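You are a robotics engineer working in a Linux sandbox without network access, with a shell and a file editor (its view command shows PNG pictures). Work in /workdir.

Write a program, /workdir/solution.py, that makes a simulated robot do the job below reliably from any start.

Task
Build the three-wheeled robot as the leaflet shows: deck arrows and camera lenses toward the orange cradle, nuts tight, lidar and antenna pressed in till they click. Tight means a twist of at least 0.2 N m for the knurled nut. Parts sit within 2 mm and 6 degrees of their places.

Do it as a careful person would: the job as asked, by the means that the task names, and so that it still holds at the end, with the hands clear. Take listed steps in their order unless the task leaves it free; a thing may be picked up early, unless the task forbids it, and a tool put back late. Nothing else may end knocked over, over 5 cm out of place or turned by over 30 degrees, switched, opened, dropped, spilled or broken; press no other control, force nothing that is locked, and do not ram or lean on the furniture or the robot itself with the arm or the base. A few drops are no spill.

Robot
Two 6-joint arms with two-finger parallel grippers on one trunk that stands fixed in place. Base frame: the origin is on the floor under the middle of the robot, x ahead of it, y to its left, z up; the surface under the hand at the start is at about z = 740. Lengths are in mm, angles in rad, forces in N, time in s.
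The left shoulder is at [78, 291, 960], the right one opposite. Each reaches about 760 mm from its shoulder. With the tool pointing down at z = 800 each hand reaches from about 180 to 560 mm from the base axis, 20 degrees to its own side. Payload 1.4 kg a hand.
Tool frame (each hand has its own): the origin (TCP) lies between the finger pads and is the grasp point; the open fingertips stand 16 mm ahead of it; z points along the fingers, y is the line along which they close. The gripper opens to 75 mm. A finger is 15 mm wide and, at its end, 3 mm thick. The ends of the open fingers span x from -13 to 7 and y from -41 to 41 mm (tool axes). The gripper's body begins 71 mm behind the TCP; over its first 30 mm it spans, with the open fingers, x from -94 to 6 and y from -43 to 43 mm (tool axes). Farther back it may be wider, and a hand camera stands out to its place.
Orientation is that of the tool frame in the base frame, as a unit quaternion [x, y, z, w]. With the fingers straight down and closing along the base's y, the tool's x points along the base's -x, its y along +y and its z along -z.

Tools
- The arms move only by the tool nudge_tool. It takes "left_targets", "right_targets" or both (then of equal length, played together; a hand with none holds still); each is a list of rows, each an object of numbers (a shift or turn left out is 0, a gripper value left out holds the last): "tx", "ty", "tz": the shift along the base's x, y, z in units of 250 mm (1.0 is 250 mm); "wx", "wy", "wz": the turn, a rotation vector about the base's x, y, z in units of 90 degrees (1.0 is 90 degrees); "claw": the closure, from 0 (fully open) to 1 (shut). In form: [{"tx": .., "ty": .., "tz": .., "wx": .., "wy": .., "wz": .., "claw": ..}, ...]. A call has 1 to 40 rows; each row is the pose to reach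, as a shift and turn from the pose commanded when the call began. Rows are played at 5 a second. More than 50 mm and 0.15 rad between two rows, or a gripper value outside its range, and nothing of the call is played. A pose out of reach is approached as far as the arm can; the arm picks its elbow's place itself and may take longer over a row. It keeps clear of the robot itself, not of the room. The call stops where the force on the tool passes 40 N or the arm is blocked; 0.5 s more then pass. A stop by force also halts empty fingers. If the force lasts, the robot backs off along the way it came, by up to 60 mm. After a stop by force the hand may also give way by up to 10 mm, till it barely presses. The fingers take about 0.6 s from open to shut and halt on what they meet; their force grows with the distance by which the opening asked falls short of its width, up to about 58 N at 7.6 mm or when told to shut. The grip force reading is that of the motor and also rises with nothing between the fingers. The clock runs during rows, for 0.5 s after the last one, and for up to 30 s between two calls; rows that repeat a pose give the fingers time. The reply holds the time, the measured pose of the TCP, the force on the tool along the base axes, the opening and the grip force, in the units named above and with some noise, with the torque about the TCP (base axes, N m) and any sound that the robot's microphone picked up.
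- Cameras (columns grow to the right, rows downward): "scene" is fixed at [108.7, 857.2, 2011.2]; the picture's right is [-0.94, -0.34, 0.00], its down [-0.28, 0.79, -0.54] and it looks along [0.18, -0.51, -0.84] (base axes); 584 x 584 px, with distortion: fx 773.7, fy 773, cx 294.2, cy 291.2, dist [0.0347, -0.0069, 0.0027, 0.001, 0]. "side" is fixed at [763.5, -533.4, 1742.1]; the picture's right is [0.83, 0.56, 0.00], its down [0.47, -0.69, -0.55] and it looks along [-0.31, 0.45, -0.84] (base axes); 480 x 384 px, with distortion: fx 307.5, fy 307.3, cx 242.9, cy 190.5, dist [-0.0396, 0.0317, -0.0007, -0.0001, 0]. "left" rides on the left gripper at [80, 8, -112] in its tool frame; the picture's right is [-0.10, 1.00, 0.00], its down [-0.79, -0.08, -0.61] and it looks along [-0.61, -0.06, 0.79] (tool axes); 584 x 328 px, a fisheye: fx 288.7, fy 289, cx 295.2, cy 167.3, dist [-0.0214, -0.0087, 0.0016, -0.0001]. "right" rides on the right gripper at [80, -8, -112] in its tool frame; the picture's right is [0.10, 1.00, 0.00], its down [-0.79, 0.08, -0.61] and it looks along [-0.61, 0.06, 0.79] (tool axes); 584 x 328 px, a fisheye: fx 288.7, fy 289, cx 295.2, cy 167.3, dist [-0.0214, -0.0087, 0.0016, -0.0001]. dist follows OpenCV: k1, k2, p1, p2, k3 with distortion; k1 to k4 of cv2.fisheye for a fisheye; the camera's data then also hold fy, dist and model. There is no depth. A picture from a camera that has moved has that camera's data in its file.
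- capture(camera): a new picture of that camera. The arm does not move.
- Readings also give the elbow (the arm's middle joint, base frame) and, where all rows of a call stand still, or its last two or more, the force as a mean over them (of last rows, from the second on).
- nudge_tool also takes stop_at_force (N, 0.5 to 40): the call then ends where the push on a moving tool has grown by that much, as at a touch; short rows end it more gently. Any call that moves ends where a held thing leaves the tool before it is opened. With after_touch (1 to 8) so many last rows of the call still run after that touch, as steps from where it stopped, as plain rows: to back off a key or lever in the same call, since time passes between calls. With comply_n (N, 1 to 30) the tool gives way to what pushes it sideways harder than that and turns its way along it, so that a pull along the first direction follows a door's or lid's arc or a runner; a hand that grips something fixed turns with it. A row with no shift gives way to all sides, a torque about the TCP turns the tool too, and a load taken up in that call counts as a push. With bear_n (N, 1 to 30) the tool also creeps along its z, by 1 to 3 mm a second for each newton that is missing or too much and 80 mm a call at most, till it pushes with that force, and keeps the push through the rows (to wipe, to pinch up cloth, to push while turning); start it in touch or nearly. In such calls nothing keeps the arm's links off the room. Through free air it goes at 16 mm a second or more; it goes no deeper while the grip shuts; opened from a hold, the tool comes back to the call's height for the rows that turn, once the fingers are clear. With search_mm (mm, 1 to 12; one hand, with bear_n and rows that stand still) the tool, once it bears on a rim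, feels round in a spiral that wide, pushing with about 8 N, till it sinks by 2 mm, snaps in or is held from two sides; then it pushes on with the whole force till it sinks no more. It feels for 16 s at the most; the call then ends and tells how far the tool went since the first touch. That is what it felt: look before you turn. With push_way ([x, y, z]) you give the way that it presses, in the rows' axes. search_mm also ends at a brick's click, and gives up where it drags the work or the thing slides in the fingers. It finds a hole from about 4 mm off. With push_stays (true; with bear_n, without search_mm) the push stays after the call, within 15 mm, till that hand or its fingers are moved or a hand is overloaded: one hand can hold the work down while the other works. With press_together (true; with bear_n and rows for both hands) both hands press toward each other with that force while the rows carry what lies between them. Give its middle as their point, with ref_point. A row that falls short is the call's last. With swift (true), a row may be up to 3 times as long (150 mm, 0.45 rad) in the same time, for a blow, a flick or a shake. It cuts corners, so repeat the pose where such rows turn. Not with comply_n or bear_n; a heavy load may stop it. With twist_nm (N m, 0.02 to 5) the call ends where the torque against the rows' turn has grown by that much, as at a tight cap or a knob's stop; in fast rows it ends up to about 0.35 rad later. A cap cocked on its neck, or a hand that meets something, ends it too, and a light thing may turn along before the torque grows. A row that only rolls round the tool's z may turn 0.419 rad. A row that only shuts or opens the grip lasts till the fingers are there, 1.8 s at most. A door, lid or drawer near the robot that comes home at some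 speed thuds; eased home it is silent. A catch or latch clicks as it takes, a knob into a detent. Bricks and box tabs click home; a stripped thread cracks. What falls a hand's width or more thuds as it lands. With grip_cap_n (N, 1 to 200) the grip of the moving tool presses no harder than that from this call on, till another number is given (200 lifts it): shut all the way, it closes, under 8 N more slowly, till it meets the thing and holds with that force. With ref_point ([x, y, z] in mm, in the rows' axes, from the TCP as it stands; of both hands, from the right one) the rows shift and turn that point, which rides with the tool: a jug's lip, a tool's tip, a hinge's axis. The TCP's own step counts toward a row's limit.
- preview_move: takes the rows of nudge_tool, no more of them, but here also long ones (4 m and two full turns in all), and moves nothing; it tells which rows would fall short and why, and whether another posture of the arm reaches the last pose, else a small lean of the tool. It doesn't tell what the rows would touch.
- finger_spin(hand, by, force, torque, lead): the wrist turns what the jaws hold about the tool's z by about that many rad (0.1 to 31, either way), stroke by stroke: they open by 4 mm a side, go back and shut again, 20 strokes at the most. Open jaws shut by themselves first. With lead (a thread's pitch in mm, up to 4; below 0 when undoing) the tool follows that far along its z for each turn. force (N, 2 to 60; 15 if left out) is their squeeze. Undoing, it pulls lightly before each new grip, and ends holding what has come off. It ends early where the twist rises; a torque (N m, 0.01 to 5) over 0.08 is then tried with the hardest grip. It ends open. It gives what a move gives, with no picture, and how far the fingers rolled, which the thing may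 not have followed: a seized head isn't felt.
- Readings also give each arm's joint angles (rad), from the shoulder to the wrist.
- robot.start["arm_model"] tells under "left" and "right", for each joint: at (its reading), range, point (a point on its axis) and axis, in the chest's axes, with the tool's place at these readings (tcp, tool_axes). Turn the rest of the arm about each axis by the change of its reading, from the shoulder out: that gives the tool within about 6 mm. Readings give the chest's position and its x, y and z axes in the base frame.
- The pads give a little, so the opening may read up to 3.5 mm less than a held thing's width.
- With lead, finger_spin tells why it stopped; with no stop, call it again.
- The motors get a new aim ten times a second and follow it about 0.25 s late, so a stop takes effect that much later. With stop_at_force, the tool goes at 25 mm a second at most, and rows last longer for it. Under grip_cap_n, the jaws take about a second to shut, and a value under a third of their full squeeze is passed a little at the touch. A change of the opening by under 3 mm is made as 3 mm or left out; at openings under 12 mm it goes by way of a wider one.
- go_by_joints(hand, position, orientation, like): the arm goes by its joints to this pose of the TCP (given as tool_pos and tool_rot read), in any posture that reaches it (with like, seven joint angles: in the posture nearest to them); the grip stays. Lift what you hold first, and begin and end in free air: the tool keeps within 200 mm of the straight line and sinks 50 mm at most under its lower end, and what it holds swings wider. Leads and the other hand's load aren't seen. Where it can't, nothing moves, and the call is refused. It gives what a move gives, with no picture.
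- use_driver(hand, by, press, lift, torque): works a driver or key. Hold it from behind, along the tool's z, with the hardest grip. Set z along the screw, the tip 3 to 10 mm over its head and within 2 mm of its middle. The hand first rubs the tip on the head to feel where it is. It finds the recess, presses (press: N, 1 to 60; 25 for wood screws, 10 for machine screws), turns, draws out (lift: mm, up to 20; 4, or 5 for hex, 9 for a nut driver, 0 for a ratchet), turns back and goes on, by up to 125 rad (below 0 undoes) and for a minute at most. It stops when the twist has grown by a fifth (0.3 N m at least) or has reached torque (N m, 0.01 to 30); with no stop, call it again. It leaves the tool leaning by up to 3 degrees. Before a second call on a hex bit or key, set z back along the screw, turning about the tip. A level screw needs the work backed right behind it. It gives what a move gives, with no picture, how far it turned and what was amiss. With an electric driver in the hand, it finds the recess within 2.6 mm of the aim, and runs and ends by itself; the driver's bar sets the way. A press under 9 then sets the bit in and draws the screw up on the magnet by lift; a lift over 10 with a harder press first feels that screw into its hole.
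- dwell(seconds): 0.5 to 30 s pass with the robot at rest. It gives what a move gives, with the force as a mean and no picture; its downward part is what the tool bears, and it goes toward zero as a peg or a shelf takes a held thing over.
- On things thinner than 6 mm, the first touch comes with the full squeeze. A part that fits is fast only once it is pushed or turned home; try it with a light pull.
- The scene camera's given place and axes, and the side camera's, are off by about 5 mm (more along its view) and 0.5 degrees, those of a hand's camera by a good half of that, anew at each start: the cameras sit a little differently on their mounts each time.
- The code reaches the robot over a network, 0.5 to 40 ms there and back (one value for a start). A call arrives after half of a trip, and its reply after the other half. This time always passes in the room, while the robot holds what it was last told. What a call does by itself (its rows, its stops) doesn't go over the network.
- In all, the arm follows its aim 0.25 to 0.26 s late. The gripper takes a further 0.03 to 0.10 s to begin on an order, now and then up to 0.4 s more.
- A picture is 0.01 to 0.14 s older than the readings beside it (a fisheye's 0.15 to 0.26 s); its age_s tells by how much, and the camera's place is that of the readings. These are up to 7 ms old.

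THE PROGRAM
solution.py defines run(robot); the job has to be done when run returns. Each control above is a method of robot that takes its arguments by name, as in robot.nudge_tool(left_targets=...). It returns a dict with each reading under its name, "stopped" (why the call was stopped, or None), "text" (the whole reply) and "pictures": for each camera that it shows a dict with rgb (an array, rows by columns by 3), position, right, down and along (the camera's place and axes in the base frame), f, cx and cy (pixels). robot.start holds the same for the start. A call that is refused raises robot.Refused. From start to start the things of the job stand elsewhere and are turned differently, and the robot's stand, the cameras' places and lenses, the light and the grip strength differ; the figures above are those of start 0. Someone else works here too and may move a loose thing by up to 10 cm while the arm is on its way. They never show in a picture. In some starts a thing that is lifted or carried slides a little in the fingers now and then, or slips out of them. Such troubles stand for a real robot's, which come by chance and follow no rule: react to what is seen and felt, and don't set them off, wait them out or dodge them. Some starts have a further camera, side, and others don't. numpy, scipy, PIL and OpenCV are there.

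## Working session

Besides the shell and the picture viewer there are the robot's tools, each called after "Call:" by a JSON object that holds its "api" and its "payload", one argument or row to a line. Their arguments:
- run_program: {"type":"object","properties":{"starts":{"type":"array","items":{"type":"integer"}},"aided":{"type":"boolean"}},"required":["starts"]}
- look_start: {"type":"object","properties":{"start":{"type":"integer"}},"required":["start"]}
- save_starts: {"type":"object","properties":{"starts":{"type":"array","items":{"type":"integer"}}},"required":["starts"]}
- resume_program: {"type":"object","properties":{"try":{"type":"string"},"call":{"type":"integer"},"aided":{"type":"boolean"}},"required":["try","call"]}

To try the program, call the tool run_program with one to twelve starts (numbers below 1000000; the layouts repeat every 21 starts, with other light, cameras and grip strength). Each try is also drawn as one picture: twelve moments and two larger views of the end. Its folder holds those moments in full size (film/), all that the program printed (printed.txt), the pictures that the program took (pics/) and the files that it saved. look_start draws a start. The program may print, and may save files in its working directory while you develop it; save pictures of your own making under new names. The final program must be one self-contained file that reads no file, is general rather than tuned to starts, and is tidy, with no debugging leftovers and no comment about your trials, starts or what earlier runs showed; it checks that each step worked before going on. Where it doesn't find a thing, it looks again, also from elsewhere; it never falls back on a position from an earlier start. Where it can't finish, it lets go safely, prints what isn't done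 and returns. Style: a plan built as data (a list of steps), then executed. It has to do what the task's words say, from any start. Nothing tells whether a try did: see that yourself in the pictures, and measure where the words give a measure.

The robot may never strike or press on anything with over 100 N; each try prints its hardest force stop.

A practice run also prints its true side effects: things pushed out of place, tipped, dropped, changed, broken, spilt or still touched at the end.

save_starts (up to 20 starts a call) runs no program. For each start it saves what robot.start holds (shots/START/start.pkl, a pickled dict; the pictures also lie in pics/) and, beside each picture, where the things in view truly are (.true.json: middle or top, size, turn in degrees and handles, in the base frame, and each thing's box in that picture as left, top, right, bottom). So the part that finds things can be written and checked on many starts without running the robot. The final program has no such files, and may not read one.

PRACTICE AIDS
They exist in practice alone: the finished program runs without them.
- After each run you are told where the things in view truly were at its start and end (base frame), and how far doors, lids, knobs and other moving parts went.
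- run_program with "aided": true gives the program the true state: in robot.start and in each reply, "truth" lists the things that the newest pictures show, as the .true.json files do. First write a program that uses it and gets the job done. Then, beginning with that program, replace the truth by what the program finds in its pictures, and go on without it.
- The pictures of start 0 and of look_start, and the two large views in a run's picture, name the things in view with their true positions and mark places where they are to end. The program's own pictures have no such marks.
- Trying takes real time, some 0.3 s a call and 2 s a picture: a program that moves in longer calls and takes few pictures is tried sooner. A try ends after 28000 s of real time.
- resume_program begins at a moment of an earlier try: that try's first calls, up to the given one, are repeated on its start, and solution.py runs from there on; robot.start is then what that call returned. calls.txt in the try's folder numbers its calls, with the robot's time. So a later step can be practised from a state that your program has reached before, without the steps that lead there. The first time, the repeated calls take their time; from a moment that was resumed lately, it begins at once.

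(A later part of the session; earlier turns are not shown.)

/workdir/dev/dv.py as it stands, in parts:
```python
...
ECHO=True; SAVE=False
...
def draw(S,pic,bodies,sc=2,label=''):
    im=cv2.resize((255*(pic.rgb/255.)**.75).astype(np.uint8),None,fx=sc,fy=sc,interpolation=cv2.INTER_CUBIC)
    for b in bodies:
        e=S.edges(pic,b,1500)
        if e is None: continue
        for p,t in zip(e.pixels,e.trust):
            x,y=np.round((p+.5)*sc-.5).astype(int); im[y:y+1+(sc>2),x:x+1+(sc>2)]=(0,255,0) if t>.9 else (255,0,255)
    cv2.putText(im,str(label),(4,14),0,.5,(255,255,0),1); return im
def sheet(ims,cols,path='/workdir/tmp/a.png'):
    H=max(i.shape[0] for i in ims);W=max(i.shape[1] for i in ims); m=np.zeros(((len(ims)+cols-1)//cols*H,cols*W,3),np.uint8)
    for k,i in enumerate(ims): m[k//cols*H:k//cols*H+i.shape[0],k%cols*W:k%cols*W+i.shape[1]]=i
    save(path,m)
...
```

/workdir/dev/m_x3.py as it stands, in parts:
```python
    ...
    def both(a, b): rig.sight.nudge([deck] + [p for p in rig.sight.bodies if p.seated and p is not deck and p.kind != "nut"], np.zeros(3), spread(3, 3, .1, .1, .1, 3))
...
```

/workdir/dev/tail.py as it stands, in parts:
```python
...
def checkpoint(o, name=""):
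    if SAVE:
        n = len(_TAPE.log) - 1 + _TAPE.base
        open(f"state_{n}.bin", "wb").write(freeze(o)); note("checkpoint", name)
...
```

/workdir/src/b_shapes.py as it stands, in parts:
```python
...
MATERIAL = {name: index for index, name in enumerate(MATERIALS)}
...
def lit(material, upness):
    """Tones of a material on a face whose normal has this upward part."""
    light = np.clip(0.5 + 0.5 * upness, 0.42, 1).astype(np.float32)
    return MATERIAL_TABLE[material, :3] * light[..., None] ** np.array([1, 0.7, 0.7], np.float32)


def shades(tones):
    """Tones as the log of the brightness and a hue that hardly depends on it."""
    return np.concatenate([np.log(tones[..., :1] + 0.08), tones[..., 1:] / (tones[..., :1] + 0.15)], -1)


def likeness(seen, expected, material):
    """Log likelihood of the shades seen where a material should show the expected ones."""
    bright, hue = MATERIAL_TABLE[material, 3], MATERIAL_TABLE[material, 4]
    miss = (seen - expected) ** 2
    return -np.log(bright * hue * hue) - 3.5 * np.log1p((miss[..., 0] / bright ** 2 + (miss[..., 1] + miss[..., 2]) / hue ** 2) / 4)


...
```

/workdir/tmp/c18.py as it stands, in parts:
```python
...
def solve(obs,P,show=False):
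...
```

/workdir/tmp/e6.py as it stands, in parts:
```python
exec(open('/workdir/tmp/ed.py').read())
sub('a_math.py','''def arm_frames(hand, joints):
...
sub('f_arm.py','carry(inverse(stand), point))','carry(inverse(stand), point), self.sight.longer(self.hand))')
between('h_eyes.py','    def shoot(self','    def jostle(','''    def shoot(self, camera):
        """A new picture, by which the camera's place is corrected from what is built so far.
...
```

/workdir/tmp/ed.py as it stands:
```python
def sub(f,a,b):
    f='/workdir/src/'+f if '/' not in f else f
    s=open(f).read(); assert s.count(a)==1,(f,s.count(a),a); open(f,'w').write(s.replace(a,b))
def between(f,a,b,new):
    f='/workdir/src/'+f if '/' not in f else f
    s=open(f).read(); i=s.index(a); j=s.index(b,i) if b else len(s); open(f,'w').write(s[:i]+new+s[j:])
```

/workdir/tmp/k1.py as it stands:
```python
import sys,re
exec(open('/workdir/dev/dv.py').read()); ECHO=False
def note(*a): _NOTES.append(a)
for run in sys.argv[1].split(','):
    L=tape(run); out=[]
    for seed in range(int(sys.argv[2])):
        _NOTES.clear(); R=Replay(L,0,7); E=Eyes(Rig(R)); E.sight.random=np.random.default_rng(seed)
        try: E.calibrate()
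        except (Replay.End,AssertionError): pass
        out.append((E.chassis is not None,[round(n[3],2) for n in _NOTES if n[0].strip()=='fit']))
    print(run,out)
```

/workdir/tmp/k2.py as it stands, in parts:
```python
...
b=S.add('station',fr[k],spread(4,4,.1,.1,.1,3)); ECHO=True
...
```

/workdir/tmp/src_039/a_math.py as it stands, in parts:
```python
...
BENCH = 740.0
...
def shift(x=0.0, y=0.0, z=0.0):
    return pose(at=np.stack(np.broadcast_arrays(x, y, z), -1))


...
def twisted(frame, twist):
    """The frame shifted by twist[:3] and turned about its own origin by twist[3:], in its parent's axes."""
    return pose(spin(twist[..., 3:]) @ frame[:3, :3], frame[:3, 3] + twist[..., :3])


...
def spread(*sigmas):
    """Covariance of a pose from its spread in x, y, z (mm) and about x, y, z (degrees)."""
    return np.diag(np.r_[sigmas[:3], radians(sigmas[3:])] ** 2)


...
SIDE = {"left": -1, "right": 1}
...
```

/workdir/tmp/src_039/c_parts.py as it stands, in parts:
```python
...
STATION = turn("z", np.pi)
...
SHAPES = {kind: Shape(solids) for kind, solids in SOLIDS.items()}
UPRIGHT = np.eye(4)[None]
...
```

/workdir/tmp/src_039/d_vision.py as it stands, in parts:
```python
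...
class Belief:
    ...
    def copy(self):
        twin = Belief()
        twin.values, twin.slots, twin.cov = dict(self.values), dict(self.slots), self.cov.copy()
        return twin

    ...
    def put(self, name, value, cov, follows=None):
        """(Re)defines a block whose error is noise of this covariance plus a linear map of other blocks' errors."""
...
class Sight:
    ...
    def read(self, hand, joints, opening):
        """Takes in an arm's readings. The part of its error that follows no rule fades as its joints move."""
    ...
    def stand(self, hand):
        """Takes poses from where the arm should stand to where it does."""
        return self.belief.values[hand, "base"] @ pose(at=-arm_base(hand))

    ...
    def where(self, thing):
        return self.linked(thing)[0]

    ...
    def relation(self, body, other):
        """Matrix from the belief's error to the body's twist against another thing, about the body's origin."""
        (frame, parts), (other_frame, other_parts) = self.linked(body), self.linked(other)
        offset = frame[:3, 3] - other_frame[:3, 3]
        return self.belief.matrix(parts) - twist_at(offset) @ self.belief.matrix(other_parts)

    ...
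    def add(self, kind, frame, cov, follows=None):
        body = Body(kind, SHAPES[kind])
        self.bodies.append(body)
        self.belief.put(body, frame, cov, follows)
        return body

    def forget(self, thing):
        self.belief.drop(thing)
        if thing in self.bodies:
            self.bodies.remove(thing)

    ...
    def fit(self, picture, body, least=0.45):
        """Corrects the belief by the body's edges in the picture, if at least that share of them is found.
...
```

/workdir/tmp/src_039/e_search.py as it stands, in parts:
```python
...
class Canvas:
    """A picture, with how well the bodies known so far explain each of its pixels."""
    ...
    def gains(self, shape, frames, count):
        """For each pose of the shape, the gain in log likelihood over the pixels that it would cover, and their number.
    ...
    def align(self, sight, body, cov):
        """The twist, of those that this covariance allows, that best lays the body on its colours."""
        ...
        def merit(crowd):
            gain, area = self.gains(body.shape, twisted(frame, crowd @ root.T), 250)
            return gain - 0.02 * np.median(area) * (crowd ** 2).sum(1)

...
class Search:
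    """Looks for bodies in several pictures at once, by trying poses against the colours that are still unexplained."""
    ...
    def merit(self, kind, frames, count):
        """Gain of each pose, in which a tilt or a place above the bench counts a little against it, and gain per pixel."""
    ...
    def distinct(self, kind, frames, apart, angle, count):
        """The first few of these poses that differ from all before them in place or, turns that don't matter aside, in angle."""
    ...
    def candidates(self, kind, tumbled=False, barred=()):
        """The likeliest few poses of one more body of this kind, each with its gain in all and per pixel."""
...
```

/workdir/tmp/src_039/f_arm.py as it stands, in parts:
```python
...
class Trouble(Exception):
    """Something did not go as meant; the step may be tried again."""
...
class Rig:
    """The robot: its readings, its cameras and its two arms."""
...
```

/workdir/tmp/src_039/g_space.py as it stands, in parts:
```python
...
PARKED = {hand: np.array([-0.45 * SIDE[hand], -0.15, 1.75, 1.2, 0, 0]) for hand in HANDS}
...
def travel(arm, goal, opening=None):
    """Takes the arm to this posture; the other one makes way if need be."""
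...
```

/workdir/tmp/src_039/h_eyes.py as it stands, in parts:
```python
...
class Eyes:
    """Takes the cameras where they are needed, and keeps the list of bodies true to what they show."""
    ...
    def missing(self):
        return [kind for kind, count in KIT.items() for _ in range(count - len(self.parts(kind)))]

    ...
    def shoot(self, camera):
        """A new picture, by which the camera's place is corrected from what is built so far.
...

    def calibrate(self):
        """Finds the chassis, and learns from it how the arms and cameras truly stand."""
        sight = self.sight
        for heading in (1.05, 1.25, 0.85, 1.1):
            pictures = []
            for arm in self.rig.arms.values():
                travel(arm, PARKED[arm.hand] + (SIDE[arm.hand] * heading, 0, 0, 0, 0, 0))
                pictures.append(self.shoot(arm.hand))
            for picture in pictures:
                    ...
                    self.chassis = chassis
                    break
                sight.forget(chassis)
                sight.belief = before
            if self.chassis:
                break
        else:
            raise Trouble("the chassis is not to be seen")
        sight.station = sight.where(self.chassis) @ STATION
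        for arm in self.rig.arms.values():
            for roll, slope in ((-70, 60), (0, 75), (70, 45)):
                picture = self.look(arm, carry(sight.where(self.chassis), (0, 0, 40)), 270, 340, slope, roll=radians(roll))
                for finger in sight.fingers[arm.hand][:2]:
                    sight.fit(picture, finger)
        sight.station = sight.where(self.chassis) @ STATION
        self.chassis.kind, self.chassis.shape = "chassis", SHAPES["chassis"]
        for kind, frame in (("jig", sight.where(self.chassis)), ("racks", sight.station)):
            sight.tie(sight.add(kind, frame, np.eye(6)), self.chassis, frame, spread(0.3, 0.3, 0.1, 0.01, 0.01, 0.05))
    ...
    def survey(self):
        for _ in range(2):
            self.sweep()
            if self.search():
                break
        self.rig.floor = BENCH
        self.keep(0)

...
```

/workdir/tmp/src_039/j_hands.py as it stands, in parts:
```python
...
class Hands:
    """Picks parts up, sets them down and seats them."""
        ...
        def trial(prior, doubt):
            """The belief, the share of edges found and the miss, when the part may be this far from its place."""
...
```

```bash
cd /workdir; python - <<'E'
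exec(open('tmp/ed.py').read())
between('h_eyes.py','''    def calibrate(self):''','''        sight.station = sight.where(self.chassis) @ STATION
        for arm in''','''    def spot_chassis(self, pictures):
        """Takes the best of several tries at fitting the chassis to these two pictures, if it fits both."""
        sight, trials = self.sight, []
        spots = {"station": shift(*np.mgrid[250:700:15, -300:300:15].reshape(2, -1), BENCH) @ STATION}
        found = [(frame, order) for order in (pictures, pictures[::-1])
                 for frame, _, _ in Search(sight, order[:1], spots).candidates("station")[:1]]
        prior, chassis = sight.belief.copy(), sight.add("station", sight.station, np.eye(6))
        for frame, order in 4 * found:
            sight.belief = prior.copy()
            sight.belief.put(chassis, shift(*frame[:3, 3]) @ STATION, spread(35, 35, 0.01, 0.01, 0.01, 8))
            shares = [sight.fit(picture, chassis) or 0 for picture in order]
            trials.append((sum(shares) * all(shares), sight.belief))
        share, sight.belief = max([(0, prior), *trials], key=lambda trial: trial[0])
        if share:
            self.chassis = chassis
        else:
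            sight.forget(chassis)

    def calibrate(self):
        """Finds the chassis, and learns from it how the arms and cameras truly stand."""
        sight = self.sight
        for heading in (1.05, 1.25, 0.85, 1.1):
            pictures = []
            for arm in self.rig.arms.values():
                travel(arm, PARKED[arm.hand] + (SIDE[arm.hand] * heading, 0, 0, 0, 0, 0))
                pictures.append(self.shoot(arm.hand))
            for picture in pictures:
                for finger in sight.fingers[picture.camera][:2]:
                    sight.fit(picture, finger)
            self.spot_chassis(pictures)
            if self.chassis:
                break
        else:
            raise Trouble("the chassis is not to be seen")
''')
E
sed -i 's/round(n\[3\],2)/float(round(n[3],2))/' tmp/k1.py; grep -n "def shift" -A6 src/a_math.py; time python tmp/k1.py 039,027,028,031,035,037 2
```

```text
46:def shift(x=0.0, y=0.0, z=0.0):
47-    return pose(at=np.stack(np.broadcast_arrays(x, y, z), -1))
48-
49-
50-def inverse(frame):
51-    back = np.swapaxes(frame[..., :3, :3], -1, -2)
52-    return pose(back, -(back @ frame[..., :3, 3:])[..., 0])
039 [(True, [0.71, 0.64, 0.1, 0.06, 0.68, 0.6, 0.07, 0.1, 0.65, 0.61, 0.07, 0.08, 0.68, 0.6, 0.07, 0.06]), (True, [0.68, 0.6, 0.08, 0.05, 0.7, 0.61, 0.06, 0.07, 0.71, 0.6, 0.1, 0.06, 0.68, 0.6, 0.07, 0.08])]
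027 [(True, [0.72, 0.73, 0.67, 0.72, 0.73, 0.67, 0.68, 0.7, 0.74, 0.72, 0.69, 0.74, 0.73, 0.68, 0.68, 0.72]), (True, [0.73, 0.71, 0.71, 0.73, 0.74, 0.72, 0.69, 0.73, 0.72, 0.72, 0.74, 0.72, 0.72, 0.75, 0.68, 0.71])]
028 [(True, [0.72, 0.67, 0.06, 0.05, 0.78, 0.55, 0.07, 0.11, 0.76, 0.59, 0.07, 0.03, 0.75, 0.58, 0.1, 0.04]), (True, [0.76, 0.62, 0.67, 0.7, 0.77, 0.68, 0.65, 0.75, 0.76, 0.61, 0.63, 0.78, 0.75, 0.68, 0.62, 0.74])]
031 [(True, [0.82, 0.75, 0.75, 0.81, 0.8, 0.74, 0.77, 0.81, 0.82, 0.77, 0.79, 0.81, 0.81, 0.76, 0.77, 0.82]), (True, [0.8, 0.75, 0.78, 0.82, 0.82, 0.78, 0.75, 0.81, 0.8, 0.75, 0.79, 0.81, 0.81, 0.75, 0.76, 0.82])]
035 [(True, [0.78, 0.7, 0.1, 0.15, 0.76, 0.72, 0.09, 0.07, 0.76, 0.75, 0.11, 0.16, 0.75, 0.68, 0.12, 0.09]), (True, [0.76, 0.74, 0.11, 0.08, 0.76, 0.72, 0.11, 0.07, 0.76, 0.73, 0.09, 0.09, 0.72, 0.69, 0.11, 0.19])]
037 [(True, [0.74, 0.73, 0.69, 0.74, 0.68, 0.72, 0.64, 0.74, 0.78, 0.74, 0.62, 0.72, 0.77, 0.74, 0.69, 0.74]), (True, [0.76, 0.72, 0.76, 0.71, 0.76, 0.69, 0.66, 0.71, 0.76, 0.71, 0.76, 0.75, 0.76, 0.71, 0.69, 0.77])]
real	1m7.899s
user	1m52.490s
sys	0m3.066s
```

```bash
cd /workdir; grep -n "station" src/c_parts.py; python - <<'E'
exec(open('tmp/ed.py').read())
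between('h_eyes.py','''        sight, trials = self.sight, []
        spots =''','''            shares = [sight.fit(picture, chassis) or 0''','''        sight, found, trials = self.sight, [], []
        spots = shift(*np.mgrid[250:700:10, -300:300:10].reshape(2, -1), BENCH) @ STATION
        for order in (pictures, pictures[::-1]):
            search = Search(sight, order[:1])
            likeliest = spots[np.argsort(-search.merit("station", spots, 400)[0])[:300]]
            found += [(frame, order) for frame in search.distinct("station", likeliest, 80, 1, 2)]
        prior, chassis = sight.belief.copy(), sight.add("station", sight.station, np.eye(6))
        for frame, order in 3 * found:
            sight.belief = prior.copy()
            sight.belief.put(chassis, frame, spread(35, 35, 0.01, 0.01, 0.01, 8))
''')
E
time python tmp/k1.py 039,027,028,031,035,037 1
```

```text
1:# ---------------------------------------------------------------- the kit, the station and the hand
67:    "station": CHASSIS + JIG,
122:    "station": Kind("chassis in its jig", STATION[None], UPRIGHT, radians(0.01), 0, 0.6),
039 [(True, [0.69, 0.58, 0.21, 0.05, 0.07, 0.06, 0.08, 0.67, 0.7, 0.62, 0.66, 0.58, 0.06, 0.06, 0.08, 0.71, 0.63, 0.61, 0.15, 0.05, 0.07, 0.06, 0.09, 0.72])]
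027 [(True, [0.73, 0.71, 0.13, 0.7, 0.71, 0.1, 0.12, 0.72, 0.72, 0.12, 0.68, 0.73, 0.11, 0.11, 0.73, 0.65, 0.09, 0.63, 0.74, 0.1, 0.1])]
028 [(True, [0.76, 0.58, 0.07, 0.64, 0.74, 0.1, 0.09, 0.77, 0.64, 0.04, 0.6, 0.76, 0.1, 0.07, 0.78, 0.67, 0.03, 0.59, 0.72, 0.08, 0.05])]
031 [(True, [0.8, 0.75, 0.09, 0.05, 0.77, 0.81, 0.17, 0.06, 0.8, 0.77, 0.24, 0.02, 0.79, 0.82, 0.38, 0.22, 0.83, 0.74, 0.08, 0.77, 0.8, 0.17, 0.15])]
035 [(True, [0.76, 0.69, 0.06, 0.72, 0.78, 0.11, 0.12, 0.73, 0.72, 0.11, 0.71, 0.75, 0.1, 0.11, 0.74, 0.74, 0.04, 0.7, 0.73, 0.1, 0.11])]
037 [(True, [0.78, 0.71, 0.19, 0.09, 0.6, 0.7, 0.1, 0.1, 0.74, 0.71, 0.2, 0.05, 0.77, 0.66, 0.24, 0.17, 0.76, 0.71, 0.03, 0.62, 0.69, 0.12, 0.07])]
real	0m50.429s
user	1m18.241s
sys	0m1.935s
```

```bash
cd /workdir; cat > tmp/k6.py <<'E'
exec(open('/workdir/tmp/k2.py').read().split('ims=[]')[0])
spots = shift(*np.mgrid[250:700:10, -300:300:10].reshape(2, -1), BENCH) @ STATION
ims=[]; ECHO=True
for p in pics_:
    search=Search(S,[p]); m=search.merit('station',spots,400)[0]; o=np.argsort(-m)[:300]
    for fr in search.distinct('station',spots[o],80,1,3):
        print(p.camera,fr[:3,3],search.merit('station',fr[None],400))
        prior=S.belief.copy(); b=S.add('station',fr,spread(35,35,.01,.01,.01,8)); S.fit(p,b,0); ims.append(draw(S,p,[b],1)); S.forget(b); S.belief=prior
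    C=search.canvases[0]
    g=likeness(C.shades,shades(lit(np.array(MATERIAL['plate']),np.array(1.))),MATERIAL['plate'])-C.layers[...,3]
    ims.append(cv2.applyColorMap(np.clip(128+g*25,0,255).astype(np.uint8),cv2.COLORMAP_JET)[...,::-1])
sheet(ims,2)
E
python tmp/k6.py 039 | tail -12
```

```text
left [360.  30. 740.] (array([10156.87]), array([1.04]))
[0 1s]    fit left station 0.68 320 (2.57 9069.92) moved [ 1.09  2.47 -3.06 -0.05  1.47 -1.36] sd [46.87 43.55 14.75  2.76  3.21  8.43]
left [300. 110. 740.] (array([3334.59]), array([0.69]))
[0 1s]    fit left station 0.18 320 (1.31 8830.91) moved [ 37.76 -60.79   5.68  -2.14  -1.69 -19.23] sd [46.79 43.4  11.21  2.75  3.21  8.43]
left [260. 200. 740.] (array([274.55]), array([2.15]))
[0 1s]    fit left station 0.09 320 (1.08 8762.32) moved [  63.22 -151.3     9.83   -3.17   -5.82  -27.29] sd [46.69 43.2   9.24  2.73  3.21  8.43]
right [ 360. -240.  740.] (array([3286.53]), array([1.14]))
[0 2s]    fit right station 0.08 299 (1.10 3903.53) moved [  0.37  14.87   5.25   4.88  -4.08 -14.22] sd [46.43 43.11  8.47  2.75  3.19  8.43]
right [350.  20. 740.] (array([1584.21]), array([0.16]))
[0 2s]    fit right station 0.07 296 (-2.07 3866.91) moved [ -58.   -123.25  -28.73   -8.23    1.63   11.07] sd [46.96 43.41 12.75  2.74  3.25  8.41]
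right [ 280. -220.  740.] (array([963.09]), array([2.6]))
[0 3s]    fit right station 0.08 320 (1.34 4847.15) moved [ 89.31   0.87   8.59   3.01  -5.67 -15.02] sd [46.55 43.17  8.13  2.74  3.2   8.43]
```

View /workdir/tmp/a.png

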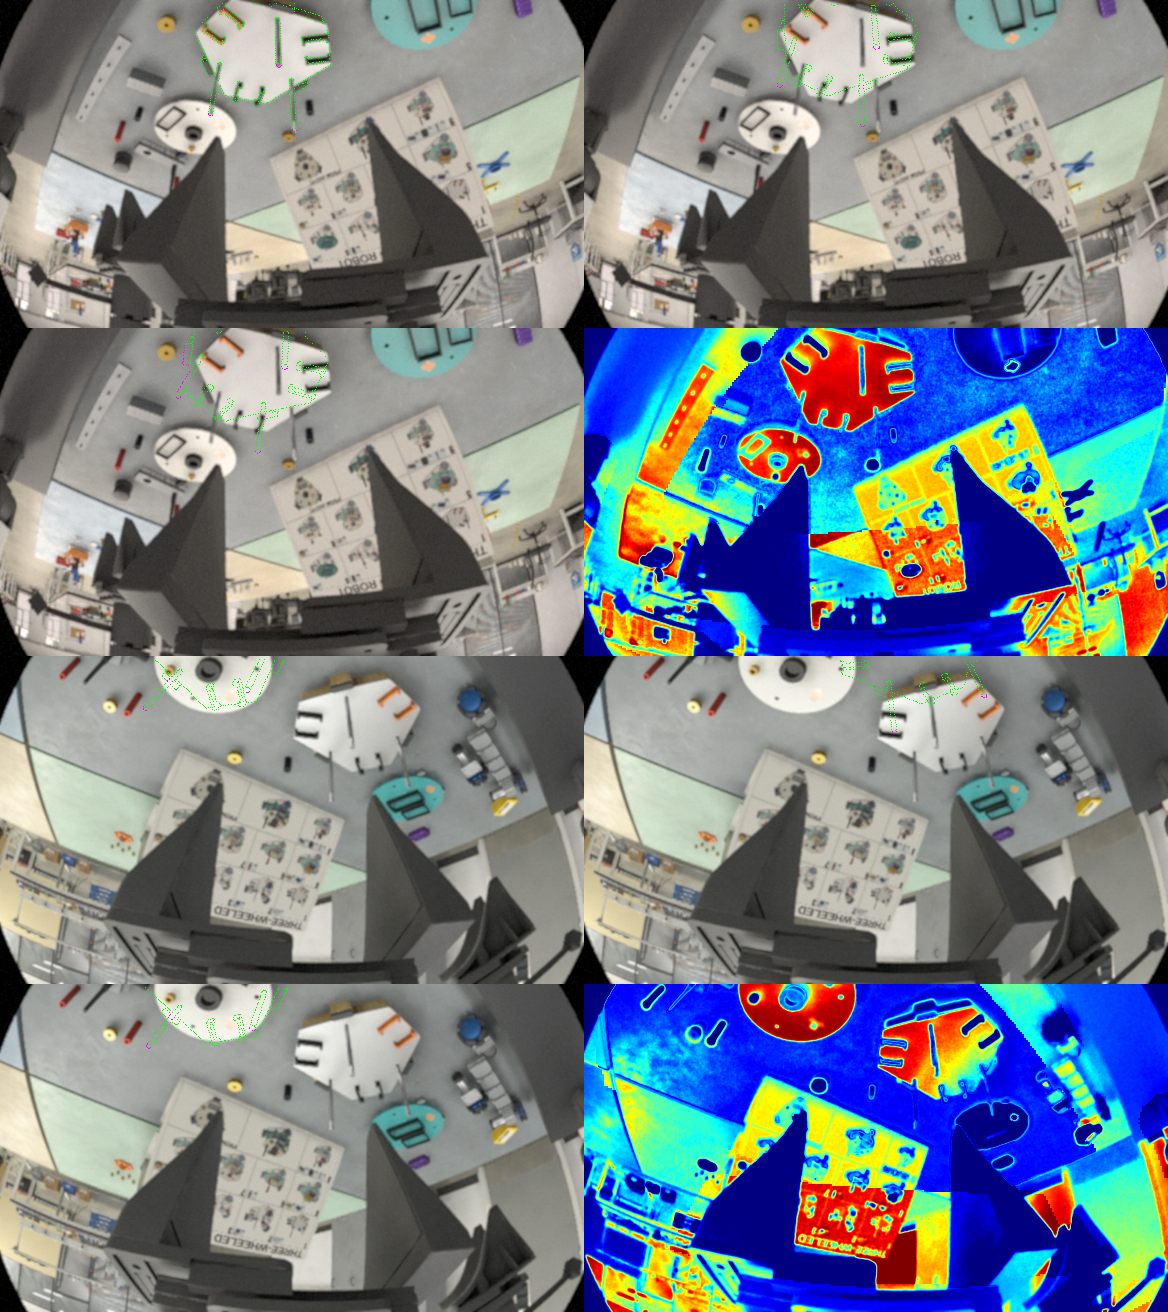

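```bash
cd /workdir; cat > tmp/k7.py <<'E'
exec(open('/workdir/tmp/k2.py').read().split('ims=[]')[0])
p=pics_[1]; fr=shift(350,20,BENCH)@STATION; b=S.add('station',fr,spread(35,35,.01,.01,.01,8))
rel=S.relation(b,p); cov=rel@S.belief.cov@rel.T+spread(.02,.02,.02,.01,.01,.01); C=Canvas(S,p,b)
print(np.sqrt(np.diag(cov)))
for k in range(5):
    t=C.align(S,b,cov); f=twisted(fr,t); print(t*np.repeat([1,57.3],3),C.gains(b.shape,f[None],250).ravel(),C.gains(b.shape,f[None],700).ravel(),t@np.linalg.solve(cov,t))
for t in ([0,0,0,0,0,0],[5,3.6,-7.9,-.018,.025,.054]):
    t=np.array(t,float); f=twisted(fr,t); print(t*np.repeat([1,57.3],3),C.gains(b.shape,f[None],250).ravel(),C.gains(b.shape,f[None],700).ravel(),t@np.linalg.solve(cov,t))
print(np.bincount(b.shape.skin_materials[:250]).nonzero(), np.bincount(b.shape.skin_materials[:250]))
E
python tmp/k7.py 039 | tail -10; sed -n 60,140p src/b_shapes.py
```

```text
0.8859386603131277
[47.1  43.44 15.86  0.05  0.06  0.15]
[  4.59  -4.79 -18.29  -3.43   1.69   0.84] [2078.2  8334.58] [1080.56 9328.59] 2.3953012869249712
[  0.4   -2.2  -11.48  -6.53  -3.08  -0.76] [ 789.09 8700.24] [3519.63 9779.38] 12.517599947709682
[-210.03  -21.16  -30.09   -3.38    7.57   -4.39] [924.79 496.41] [687.63 572.71] 20.749117309505795
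[  5.06  14.38 -34.37  -4.63   2.27   1.45] [1666.06 5932.75] [3134.76 6307.51] 9.003110032212934
[ 0.7  -4.38 -6.46 -0.21  2.54  0.46] [1844.75 8979.34] [ 1900.86 10191.6 ] 1.0524703935402824
[0. 0. 0. 0. 0. 0.] [-1806.2   9191.33] [ 3495.87 10368.46] 0.0
[ 5.    3.6  -7.9  -1.03  1.43  3.09] [ 460.42 8848.89] [5988.5  9893.35] 0.7605810353918508
(array([ 6,  8, 12, 15, 19, 21]),) [ 0  0  0  0  0  0 38  0 20  0  0  0 53  0  0 63  0  0  0 55  0 21]


class Shape:
    """Convex solids, with points along their edges and over their faces."""

    def __init__(self, solids, step=2.0):
        self.solids = solids
        self.corners = np.vstack([points for points, _ in solids])
        self.middle = (self.corners.min(0) + self.corners.max(0)) / 2
        self.radius = norm(self.corners - self.middle, axis=1).max()
        planes, edges, faces, first = [], [], [], 0
        for points, material in solids:
            hull = ConvexHull(points)
            face = np.argmax(abs(hull.equations[:, None] - hull.equations).max(2) < 1e-4, axis=1)
            planes.append(hull.equations[np.unique(face)])
            for i, neighbours in enumerate(hull.neighbors):
                for j in neighbours[(neighbours > i) & (face[neighbours] != face[i])]:
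                    a, b = np.intersect1d(hull.simplices[i], hull.simplices[j])
                    count = max(1, int(norm(points[a] - points[b]) / step))
                    edges += [(first + a, first + b, (k + 0.5) / count, *hull.equations[i, :3], *hull.equations[j, :3])
                              for k in range(count)]
                faces.append((points[hull.simplices[i]], hull.equations[i, :3], MATERIAL[material]))
            first += len(points)
        self.planes = np.vstack(planes)
        self.starts = np.cumsum([0] + [len(p) for p in planes[:-1]])
        self.plane_solid = np.repeat(np.arange(len(planes)), [len(p) for p in planes])
        self.materials = np.array([MATERIAL[material] for _, material in solids])
        edges = np.array(edges)
        self.edge_ends, self.edge_part = edges[:, :2].astype(int), edges[:, 2:3]
        a, b = self.corners[self.edge_ends.T]
        self.edge_points, self.edge_ways = a + (b - a) * self.edge_part, unit(b - a)
        self.edge_faces = edges[:, 3:6], edges[:, 6:9]
        self.edge_round = (edges[:, 3:6] * edges[:, 6:9]).sum(1) > 0.85
        self._cover(faces)

    def _cover(self, faces, count=6000, keep=700):
        """Spreads points over the outside, more densely on the scarcer materials, so that any first few cover it evenly."""
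        corners, normals, materials = (np.array(column) for column in zip(*faces))
        areas = norm(np.cross(corners[:, 1] - corners[:, 0], corners[:, 2] - corners[:, 0]), axis=1) / 2
        random = np.random.default_rng(0)
        face = random.choice(len(areas), count, p=areas / areas.sum())
        points = (corners[face] * random.dirichlet((1, 1, 1), count)[..., None]).sum(1)
        outer = self.distance(points + 0.02 * normals[face]) > 0
        points, normals, materials = points[outer], normals[face[outer]], materials[face[outer]]
        self.material_areas = np.bincount(materials) * areas.sum() / count
        features = np.c_[points, 0.15 * self.radius * normals, 99 * materials].astype(np.float32)
        density, apart, order = self.material_areas[materials] ** -0.4, np.full(len(points), np.inf), [0]
        while len(order) < keep:
            apart = np.minimum(apart, cdist(features[order[-1:]], features, "sqeuclidean")[0] * density)
            order.append(apart.argmax())
        self.skin, self.skin_normals, self.skin_materials = points[order], normals[order], materials[order]

    def skin_areas(self, count=None):
        """The area that each of the first points of the skin stands for."""
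        materials = self.skin_materials[:count]
        return self.material_areas[materials] / np.bincount(materials)[materials]

    def distance(self, points):
        """Distance from the surface, negative inside (too small off corners)."""
        planes, points = self.planes.astype(np.float32), points.astype(np.float32).T
        return np.min([(part[:, :3] @ points + part[:, 3:]).max(0) for part in np.split(planes, self.starts[1:])], 0)

    def hit(self, origin, ways):
        """Depth (inf for a miss), material and normal at which rays from one point meet the shape."""
        heights = (self.planes[:, :3] @ origin + self.planes[:, 3]).astype(np.float32)
        slopes = (ways @ self.planes[:, :3].T).astype(np.float32) + np.float32(1e-12)
        depths = -heights / slopes
        entries = np.where(slopes < 0, depths, -np.inf)
        enter = np.maximum.reduceat(entries, self.starts, axis=1)
        leave = np.minimum.reduceat(np.where(slopes < 0, np.inf, depths), self.starts, axis=1)
        enter = np.where((enter < leave) & (enter > 0), enter, np.inf)
        solid = enter.argmin(1)
        plane = np.where(self.plane_solid == solid[:, None], entries, -np.inf).argmax(1)
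        return enter.min(1), self.materials[solid], self.planes[plane, :3]
```

```bash
cd /workdir; python - <<'E'
exec(open('tmp/ed.py').read())
sub('e_search.py','''            gain, area = self.gains(body.shape, twisted(frame, crowd @ root.T), 250)''','''            gain, area = self.gains(body.shape, twisted(frame, crowd @ root.T), 700 if body.shape.radius > 100 else 250)''')
E
python -c "
exec(open('dev/dv.py').read()); print({k:round(s.radius) for k,s in SHAPES.items()})"; python tmp/k7.py 039 | tail -9; time python tmp/k1.py 039,028,035,037 1
```

```text
{'station': 121, 'chassis': 122, 'jig': 101, 'racks': 429, 'trunk': 1004, 'leaflet': 266, 'drive': 52, 'short': 17, 'long': 26, 'lower': 86, 'upper': 87, 'nut': 16, 'battery': 42, 'computer': 34, 'stereo': 37, 'lidar': 32, 'antenna': 43, 'finger+': 44, 'finger-': 44, 'palm': 154}
[47.1  43.44 15.86  0.05  0.06  0.15]
[  6.07   4.14 -12.78  -1.52   2.34   1.93] [3675.6  8504.84] [7548.96 9635.51] 1.5035908368525415
[  5.8    4.1  -13.1   -3.04   1.47   1.66] [2334.61 8492.23] [7464.89 9581.43] 2.300710308296583
[  5.16   4.3  -12.34  -2.16   1.8    2.5 ] [2423.62 8524.41] [7540.1 9640.6] 1.5384934165374196
[  5.76   3.05 -11.55  -1.82   1.84   2.34] [2764.35 8620.68] [7433.9  9722.31] 1.2885215747071743
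[  5.88   3.07 -10.79  -1.55   1.18   1.64] [2975.29 8629.4 ] [7276.46 9751.69] 0.9127551763237037
[0. 0. 0. 0. 0. 0.] [-1806.2   9191.33] [ 3495.87 10368.46] 0.0
[ 5.    3.6  -7.9  -1.03  1.43  3.09] [ 460.42 8848.89] [5988.5  9893.35] 0.7605810353918508
(array([ 6,  8, 12, 15, 19, 21]),) [ 0  0  0  0  0  0 38  0 20  0  0  0 53  0  0 63  0  0  0 55  0 21]
039 [(True, [0.71, 0.61, 0.71, 0.61, 0.08, 0.06, 0.62, 0.7, 0.71, 0.61, 0.69, 0.6, 0.08, 0.07, 0.6, 0.72, 0.68, 0.61, 0.71, 0.6, 0.08, 0.08, 0.62, 0.7])]
028 [(True, [0.75, 0.66, 0.04, 0.68, 0.76, 0.06, 0.11, 0.74, 0.64, 0.04, 0.69, 0.75, 0.08, 0.05, 0.76, 0.66, 0.04, 0.66, 0.75, 0.07, 0.12])]
035 [(True, [0.74, 0.75, 0.08, 0.73, 0.74, 0.1, 0.18, 0.73, 0.75, 0.07, 0.74, 0.78, 0.11, 0.09, 0.76, 0.76, 0.09, 0.74, 0.73, 0.1, 0.56])]
037 [(True, [0.76, 0.78, 0.19, 0.07, 0.78, 0.76, 0.34, 0.06, 0.76, 0.78, 0.15, 0.1, 0.76, 0.78, 0.09, 0.07, 0.78, 0.72, 0.36, 0.01, 0.78, 0.78, 0.15, 0.04])]
real	0m49.735s
user	1m16.703s
sys	0m1.609s
```

```bash
cd /workdir; python - <<'E'
exec(open('tmp/ed.py').read())
sub('e_search.py','700 if body.shape.radius > 100 else 250','700 if body.shape.radius > 80 else 250')
sub('h_eyes.py','for frame, order in 3 * found:','for frame, order in 2 * found:')
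E
cat tmp/rp7.py; ls runs/037_start115/*.bin runs/035_start95/*.bin | xargs -n1 basename | tr '\n' ' '; sed -n 108,140p src/c_parts.py; grep -n "checkpoint\|STEP" runs/035_start95/notes.txt | cut -c1-60 | tr '\n' ';'
```

```text
"""rp7.py RUN checkpoint stop: free feed from a state, shoot on all pictures"""
import sys,re
exec(open('/workdir/dev/dv.py').read()); ECHO=False
run,cp,stop=sys.argv[1],int(sys.argv[2]),int(sys.argv[3])
base=int(re.match(r'\[(\d+)',open(rundir(run)+'/notes.txt').read())[1]); base=base if base>20 else 0
L=tape(run)
for seed in range(int(os.environ.get('S',1))):
  R=Replay(L,cp-base); E=state(run,cp); E.rig.robot=R; S=E.sight; E.rig.rest=lambda:None; S.random=np.random.default_rng(seed); ims=[]
  def note(*a): _NOTES.append(f'[{R.i+base}] '+' '.join(_fmt(b) for b in a))
  while R.i<min(stop-base,len(L)-1):
    n,kw,r,_=L[R.i+1]; R.stop=10**6
    if n=='capture':
        p=E.shoot(kw['camera']); ims.append(draw(S,p,[E.chassis],1.5,f'{R.i+base}')); E.keep(1)
    else:
        R.i+=1
        if 'refused' not in r: E.rig.take_in(r)
for n in _NOTES:
    if re.search(os.environ.get('G','fit left (chassis|station)|doubt'),n): print(re.sub(' +',' ',n)[:150])
for h in HANDS: print(h,np.degrees(S.belief.values[h,'zero']),S.belief.values[h,'base'][:3,3],S.longer(h))
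sheet(ims[-6:],2)
state_100.bin state_1019.bin state_1064.bin state_154.bin state_191.bin state_228.bin state_281.bin state_313.bin state_350.bin state_390.bin state_439.bin state_476.bin state_512.bin state_543.bin state_575.bin state_61.bin state_696.bin state_782.bin state_891.bin state_974.bin state_147.bin state_248.bin state_464.bin state_60.bin state_669.bin 

@dataclass
class Kind:
    """What the bodies of one shape have in common."""
    name: str
    stances: np.ndarray
    turns: np.ndarray
    tilts: float = radians(2)
    raised: float = 1.0
    swing: float = np.pi


KINDS = {
    "station": Kind("chassis in its jig", STATION[None], UPRIGHT, radians(0.01), 0, 0.6),
    "leaflet": Kind("leaflet", UPRIGHT, UPRIGHT, radians(0.01), 0, 0.6),
    "lower": Kind("lower deck", UPRIGHT, UPRIGHT, radians(6)),
    "upper": Kind("upper deck", UPRIGHT, UPRIGHT, radians(6)),
    "battery": Kind("battery", UPRIGHT, HALF_TURNS),
    "computer": Kind("computer", UPRIGHT, HALF_TURNS),
    "drive": Kind("drive unit", turn("y", radians([-11.3, 0])), UPRIGHT, radians(12)),
    "lidar": Kind("lidar", UPRIGHT, ROUND),
    "antenna": Kind("antenna", np.array([np.eye(4), turn("y", radians(91))]), ROUND),
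    "long": Kind("long spacer", np.array([np.eye(4), LYING]), ROUND_BOTH_WAYS, radians(6)),
    "nut": Kind("nut", UPRIGHT, ROUND),
    "stereo": Kind("stereo camera", UPRIGHT, UPRIGHT),
    "short": Kind("short spacer", np.array([np.eye(4), LYING]), ROUND_BOTH_WAYS, radians(6)),
}


def finger_balls():
    """Balls (x, y, z, radius) that fill the finger on the side of +y, its pad at y = 0."""
    balls = []
303:[61 113s] checkpoint surveyed;304:[61 113s] === STEP 0 drive;370:[100 194s] checkpoint ;371:[100 194s] === STEP 1 drive;459:[154 301s] checkpoint ;460:[154 301s] === STEP 2 drive;511:[191 379s] checkpoint ;512:[191 379s] === STEP 3 short;548:[228 462s] checkpoint ;549:[228 462s] === STEP 4 short;631:[281 611s] checkpoint ;632:[281 611s] === STEP 5 short;679:[313 691s] checkpoint ;680:[313 691s] === STEP 6 lower;726:[350 774s] checkpoint ;727:[350 774s] === STEP 7 computer;810:[390 863s] checkpoint ;811:[390 863s] === STEP 8 battery;909:[439 1008s] checkpoint ;910:[439 1008s] === STEP 9 long;962:[476 1117s] checkpoint ;963:[476 1117s] === STEP 10 long;1012:[512 1233s] checkpoint ;1013:[512 1233s] === STEP 11 long;1052:[543 1311s] checkpoint ;1053:[543 1311s] === STEP 12 upper;1087:[575 1378s] checkpoint ;1088:[575 1378s] === STEP 13 nut;1241:[696 2106s] checkpoint ;1242:[696 2106s] === STEP 14 nut;1378:[782 2540s] checkpoint ;1379:[782 2540s] === STEP 15 nut;1534:[891 3284s] checkpoint ;1535:[891 3284s] === STEP 16 antenna;1694:[974 3521s] checkpoint ;1695:[974 3521s] === STEP 17 lidar;1738:[1019 3690s] checkpoint ;1739:[1019 3690s] === STEP 18 stereo;1844:[1064 3829s] checkpoint ;
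```

```bash
cd /workdir; python - <<'E'
exec(open('tmp/ed.py').read())
sub('c_parts.py','STATION[None], UPRIGHT, radians(0.01), 0, 0.6)','STATION[None], UPRIGHT)')
E
cat > dev/m_survey.py <<'E'
def dev_main(robot):
    hands = Hands(Eyes(Rig(robot)))
    hands.eyes.calibrate()
    hands.eyes.survey()
    checkpoint(hands.eyes, "surveyed")
    print("missing", hands.eyes.missing())
E
python tmp/k1.py 039 1; python dev/build.py dev/m_survey.py TIME_CAP=900
```

```text
039 [(True, [0.71, 0.61, 0.71, 0.61, 0.08, 0.06, 0.62, 0.7, 0.71, 0.61, 0.69, 0.6, 0.08, 0.07, 0.6, 0.72])]
built 2719 lines
```

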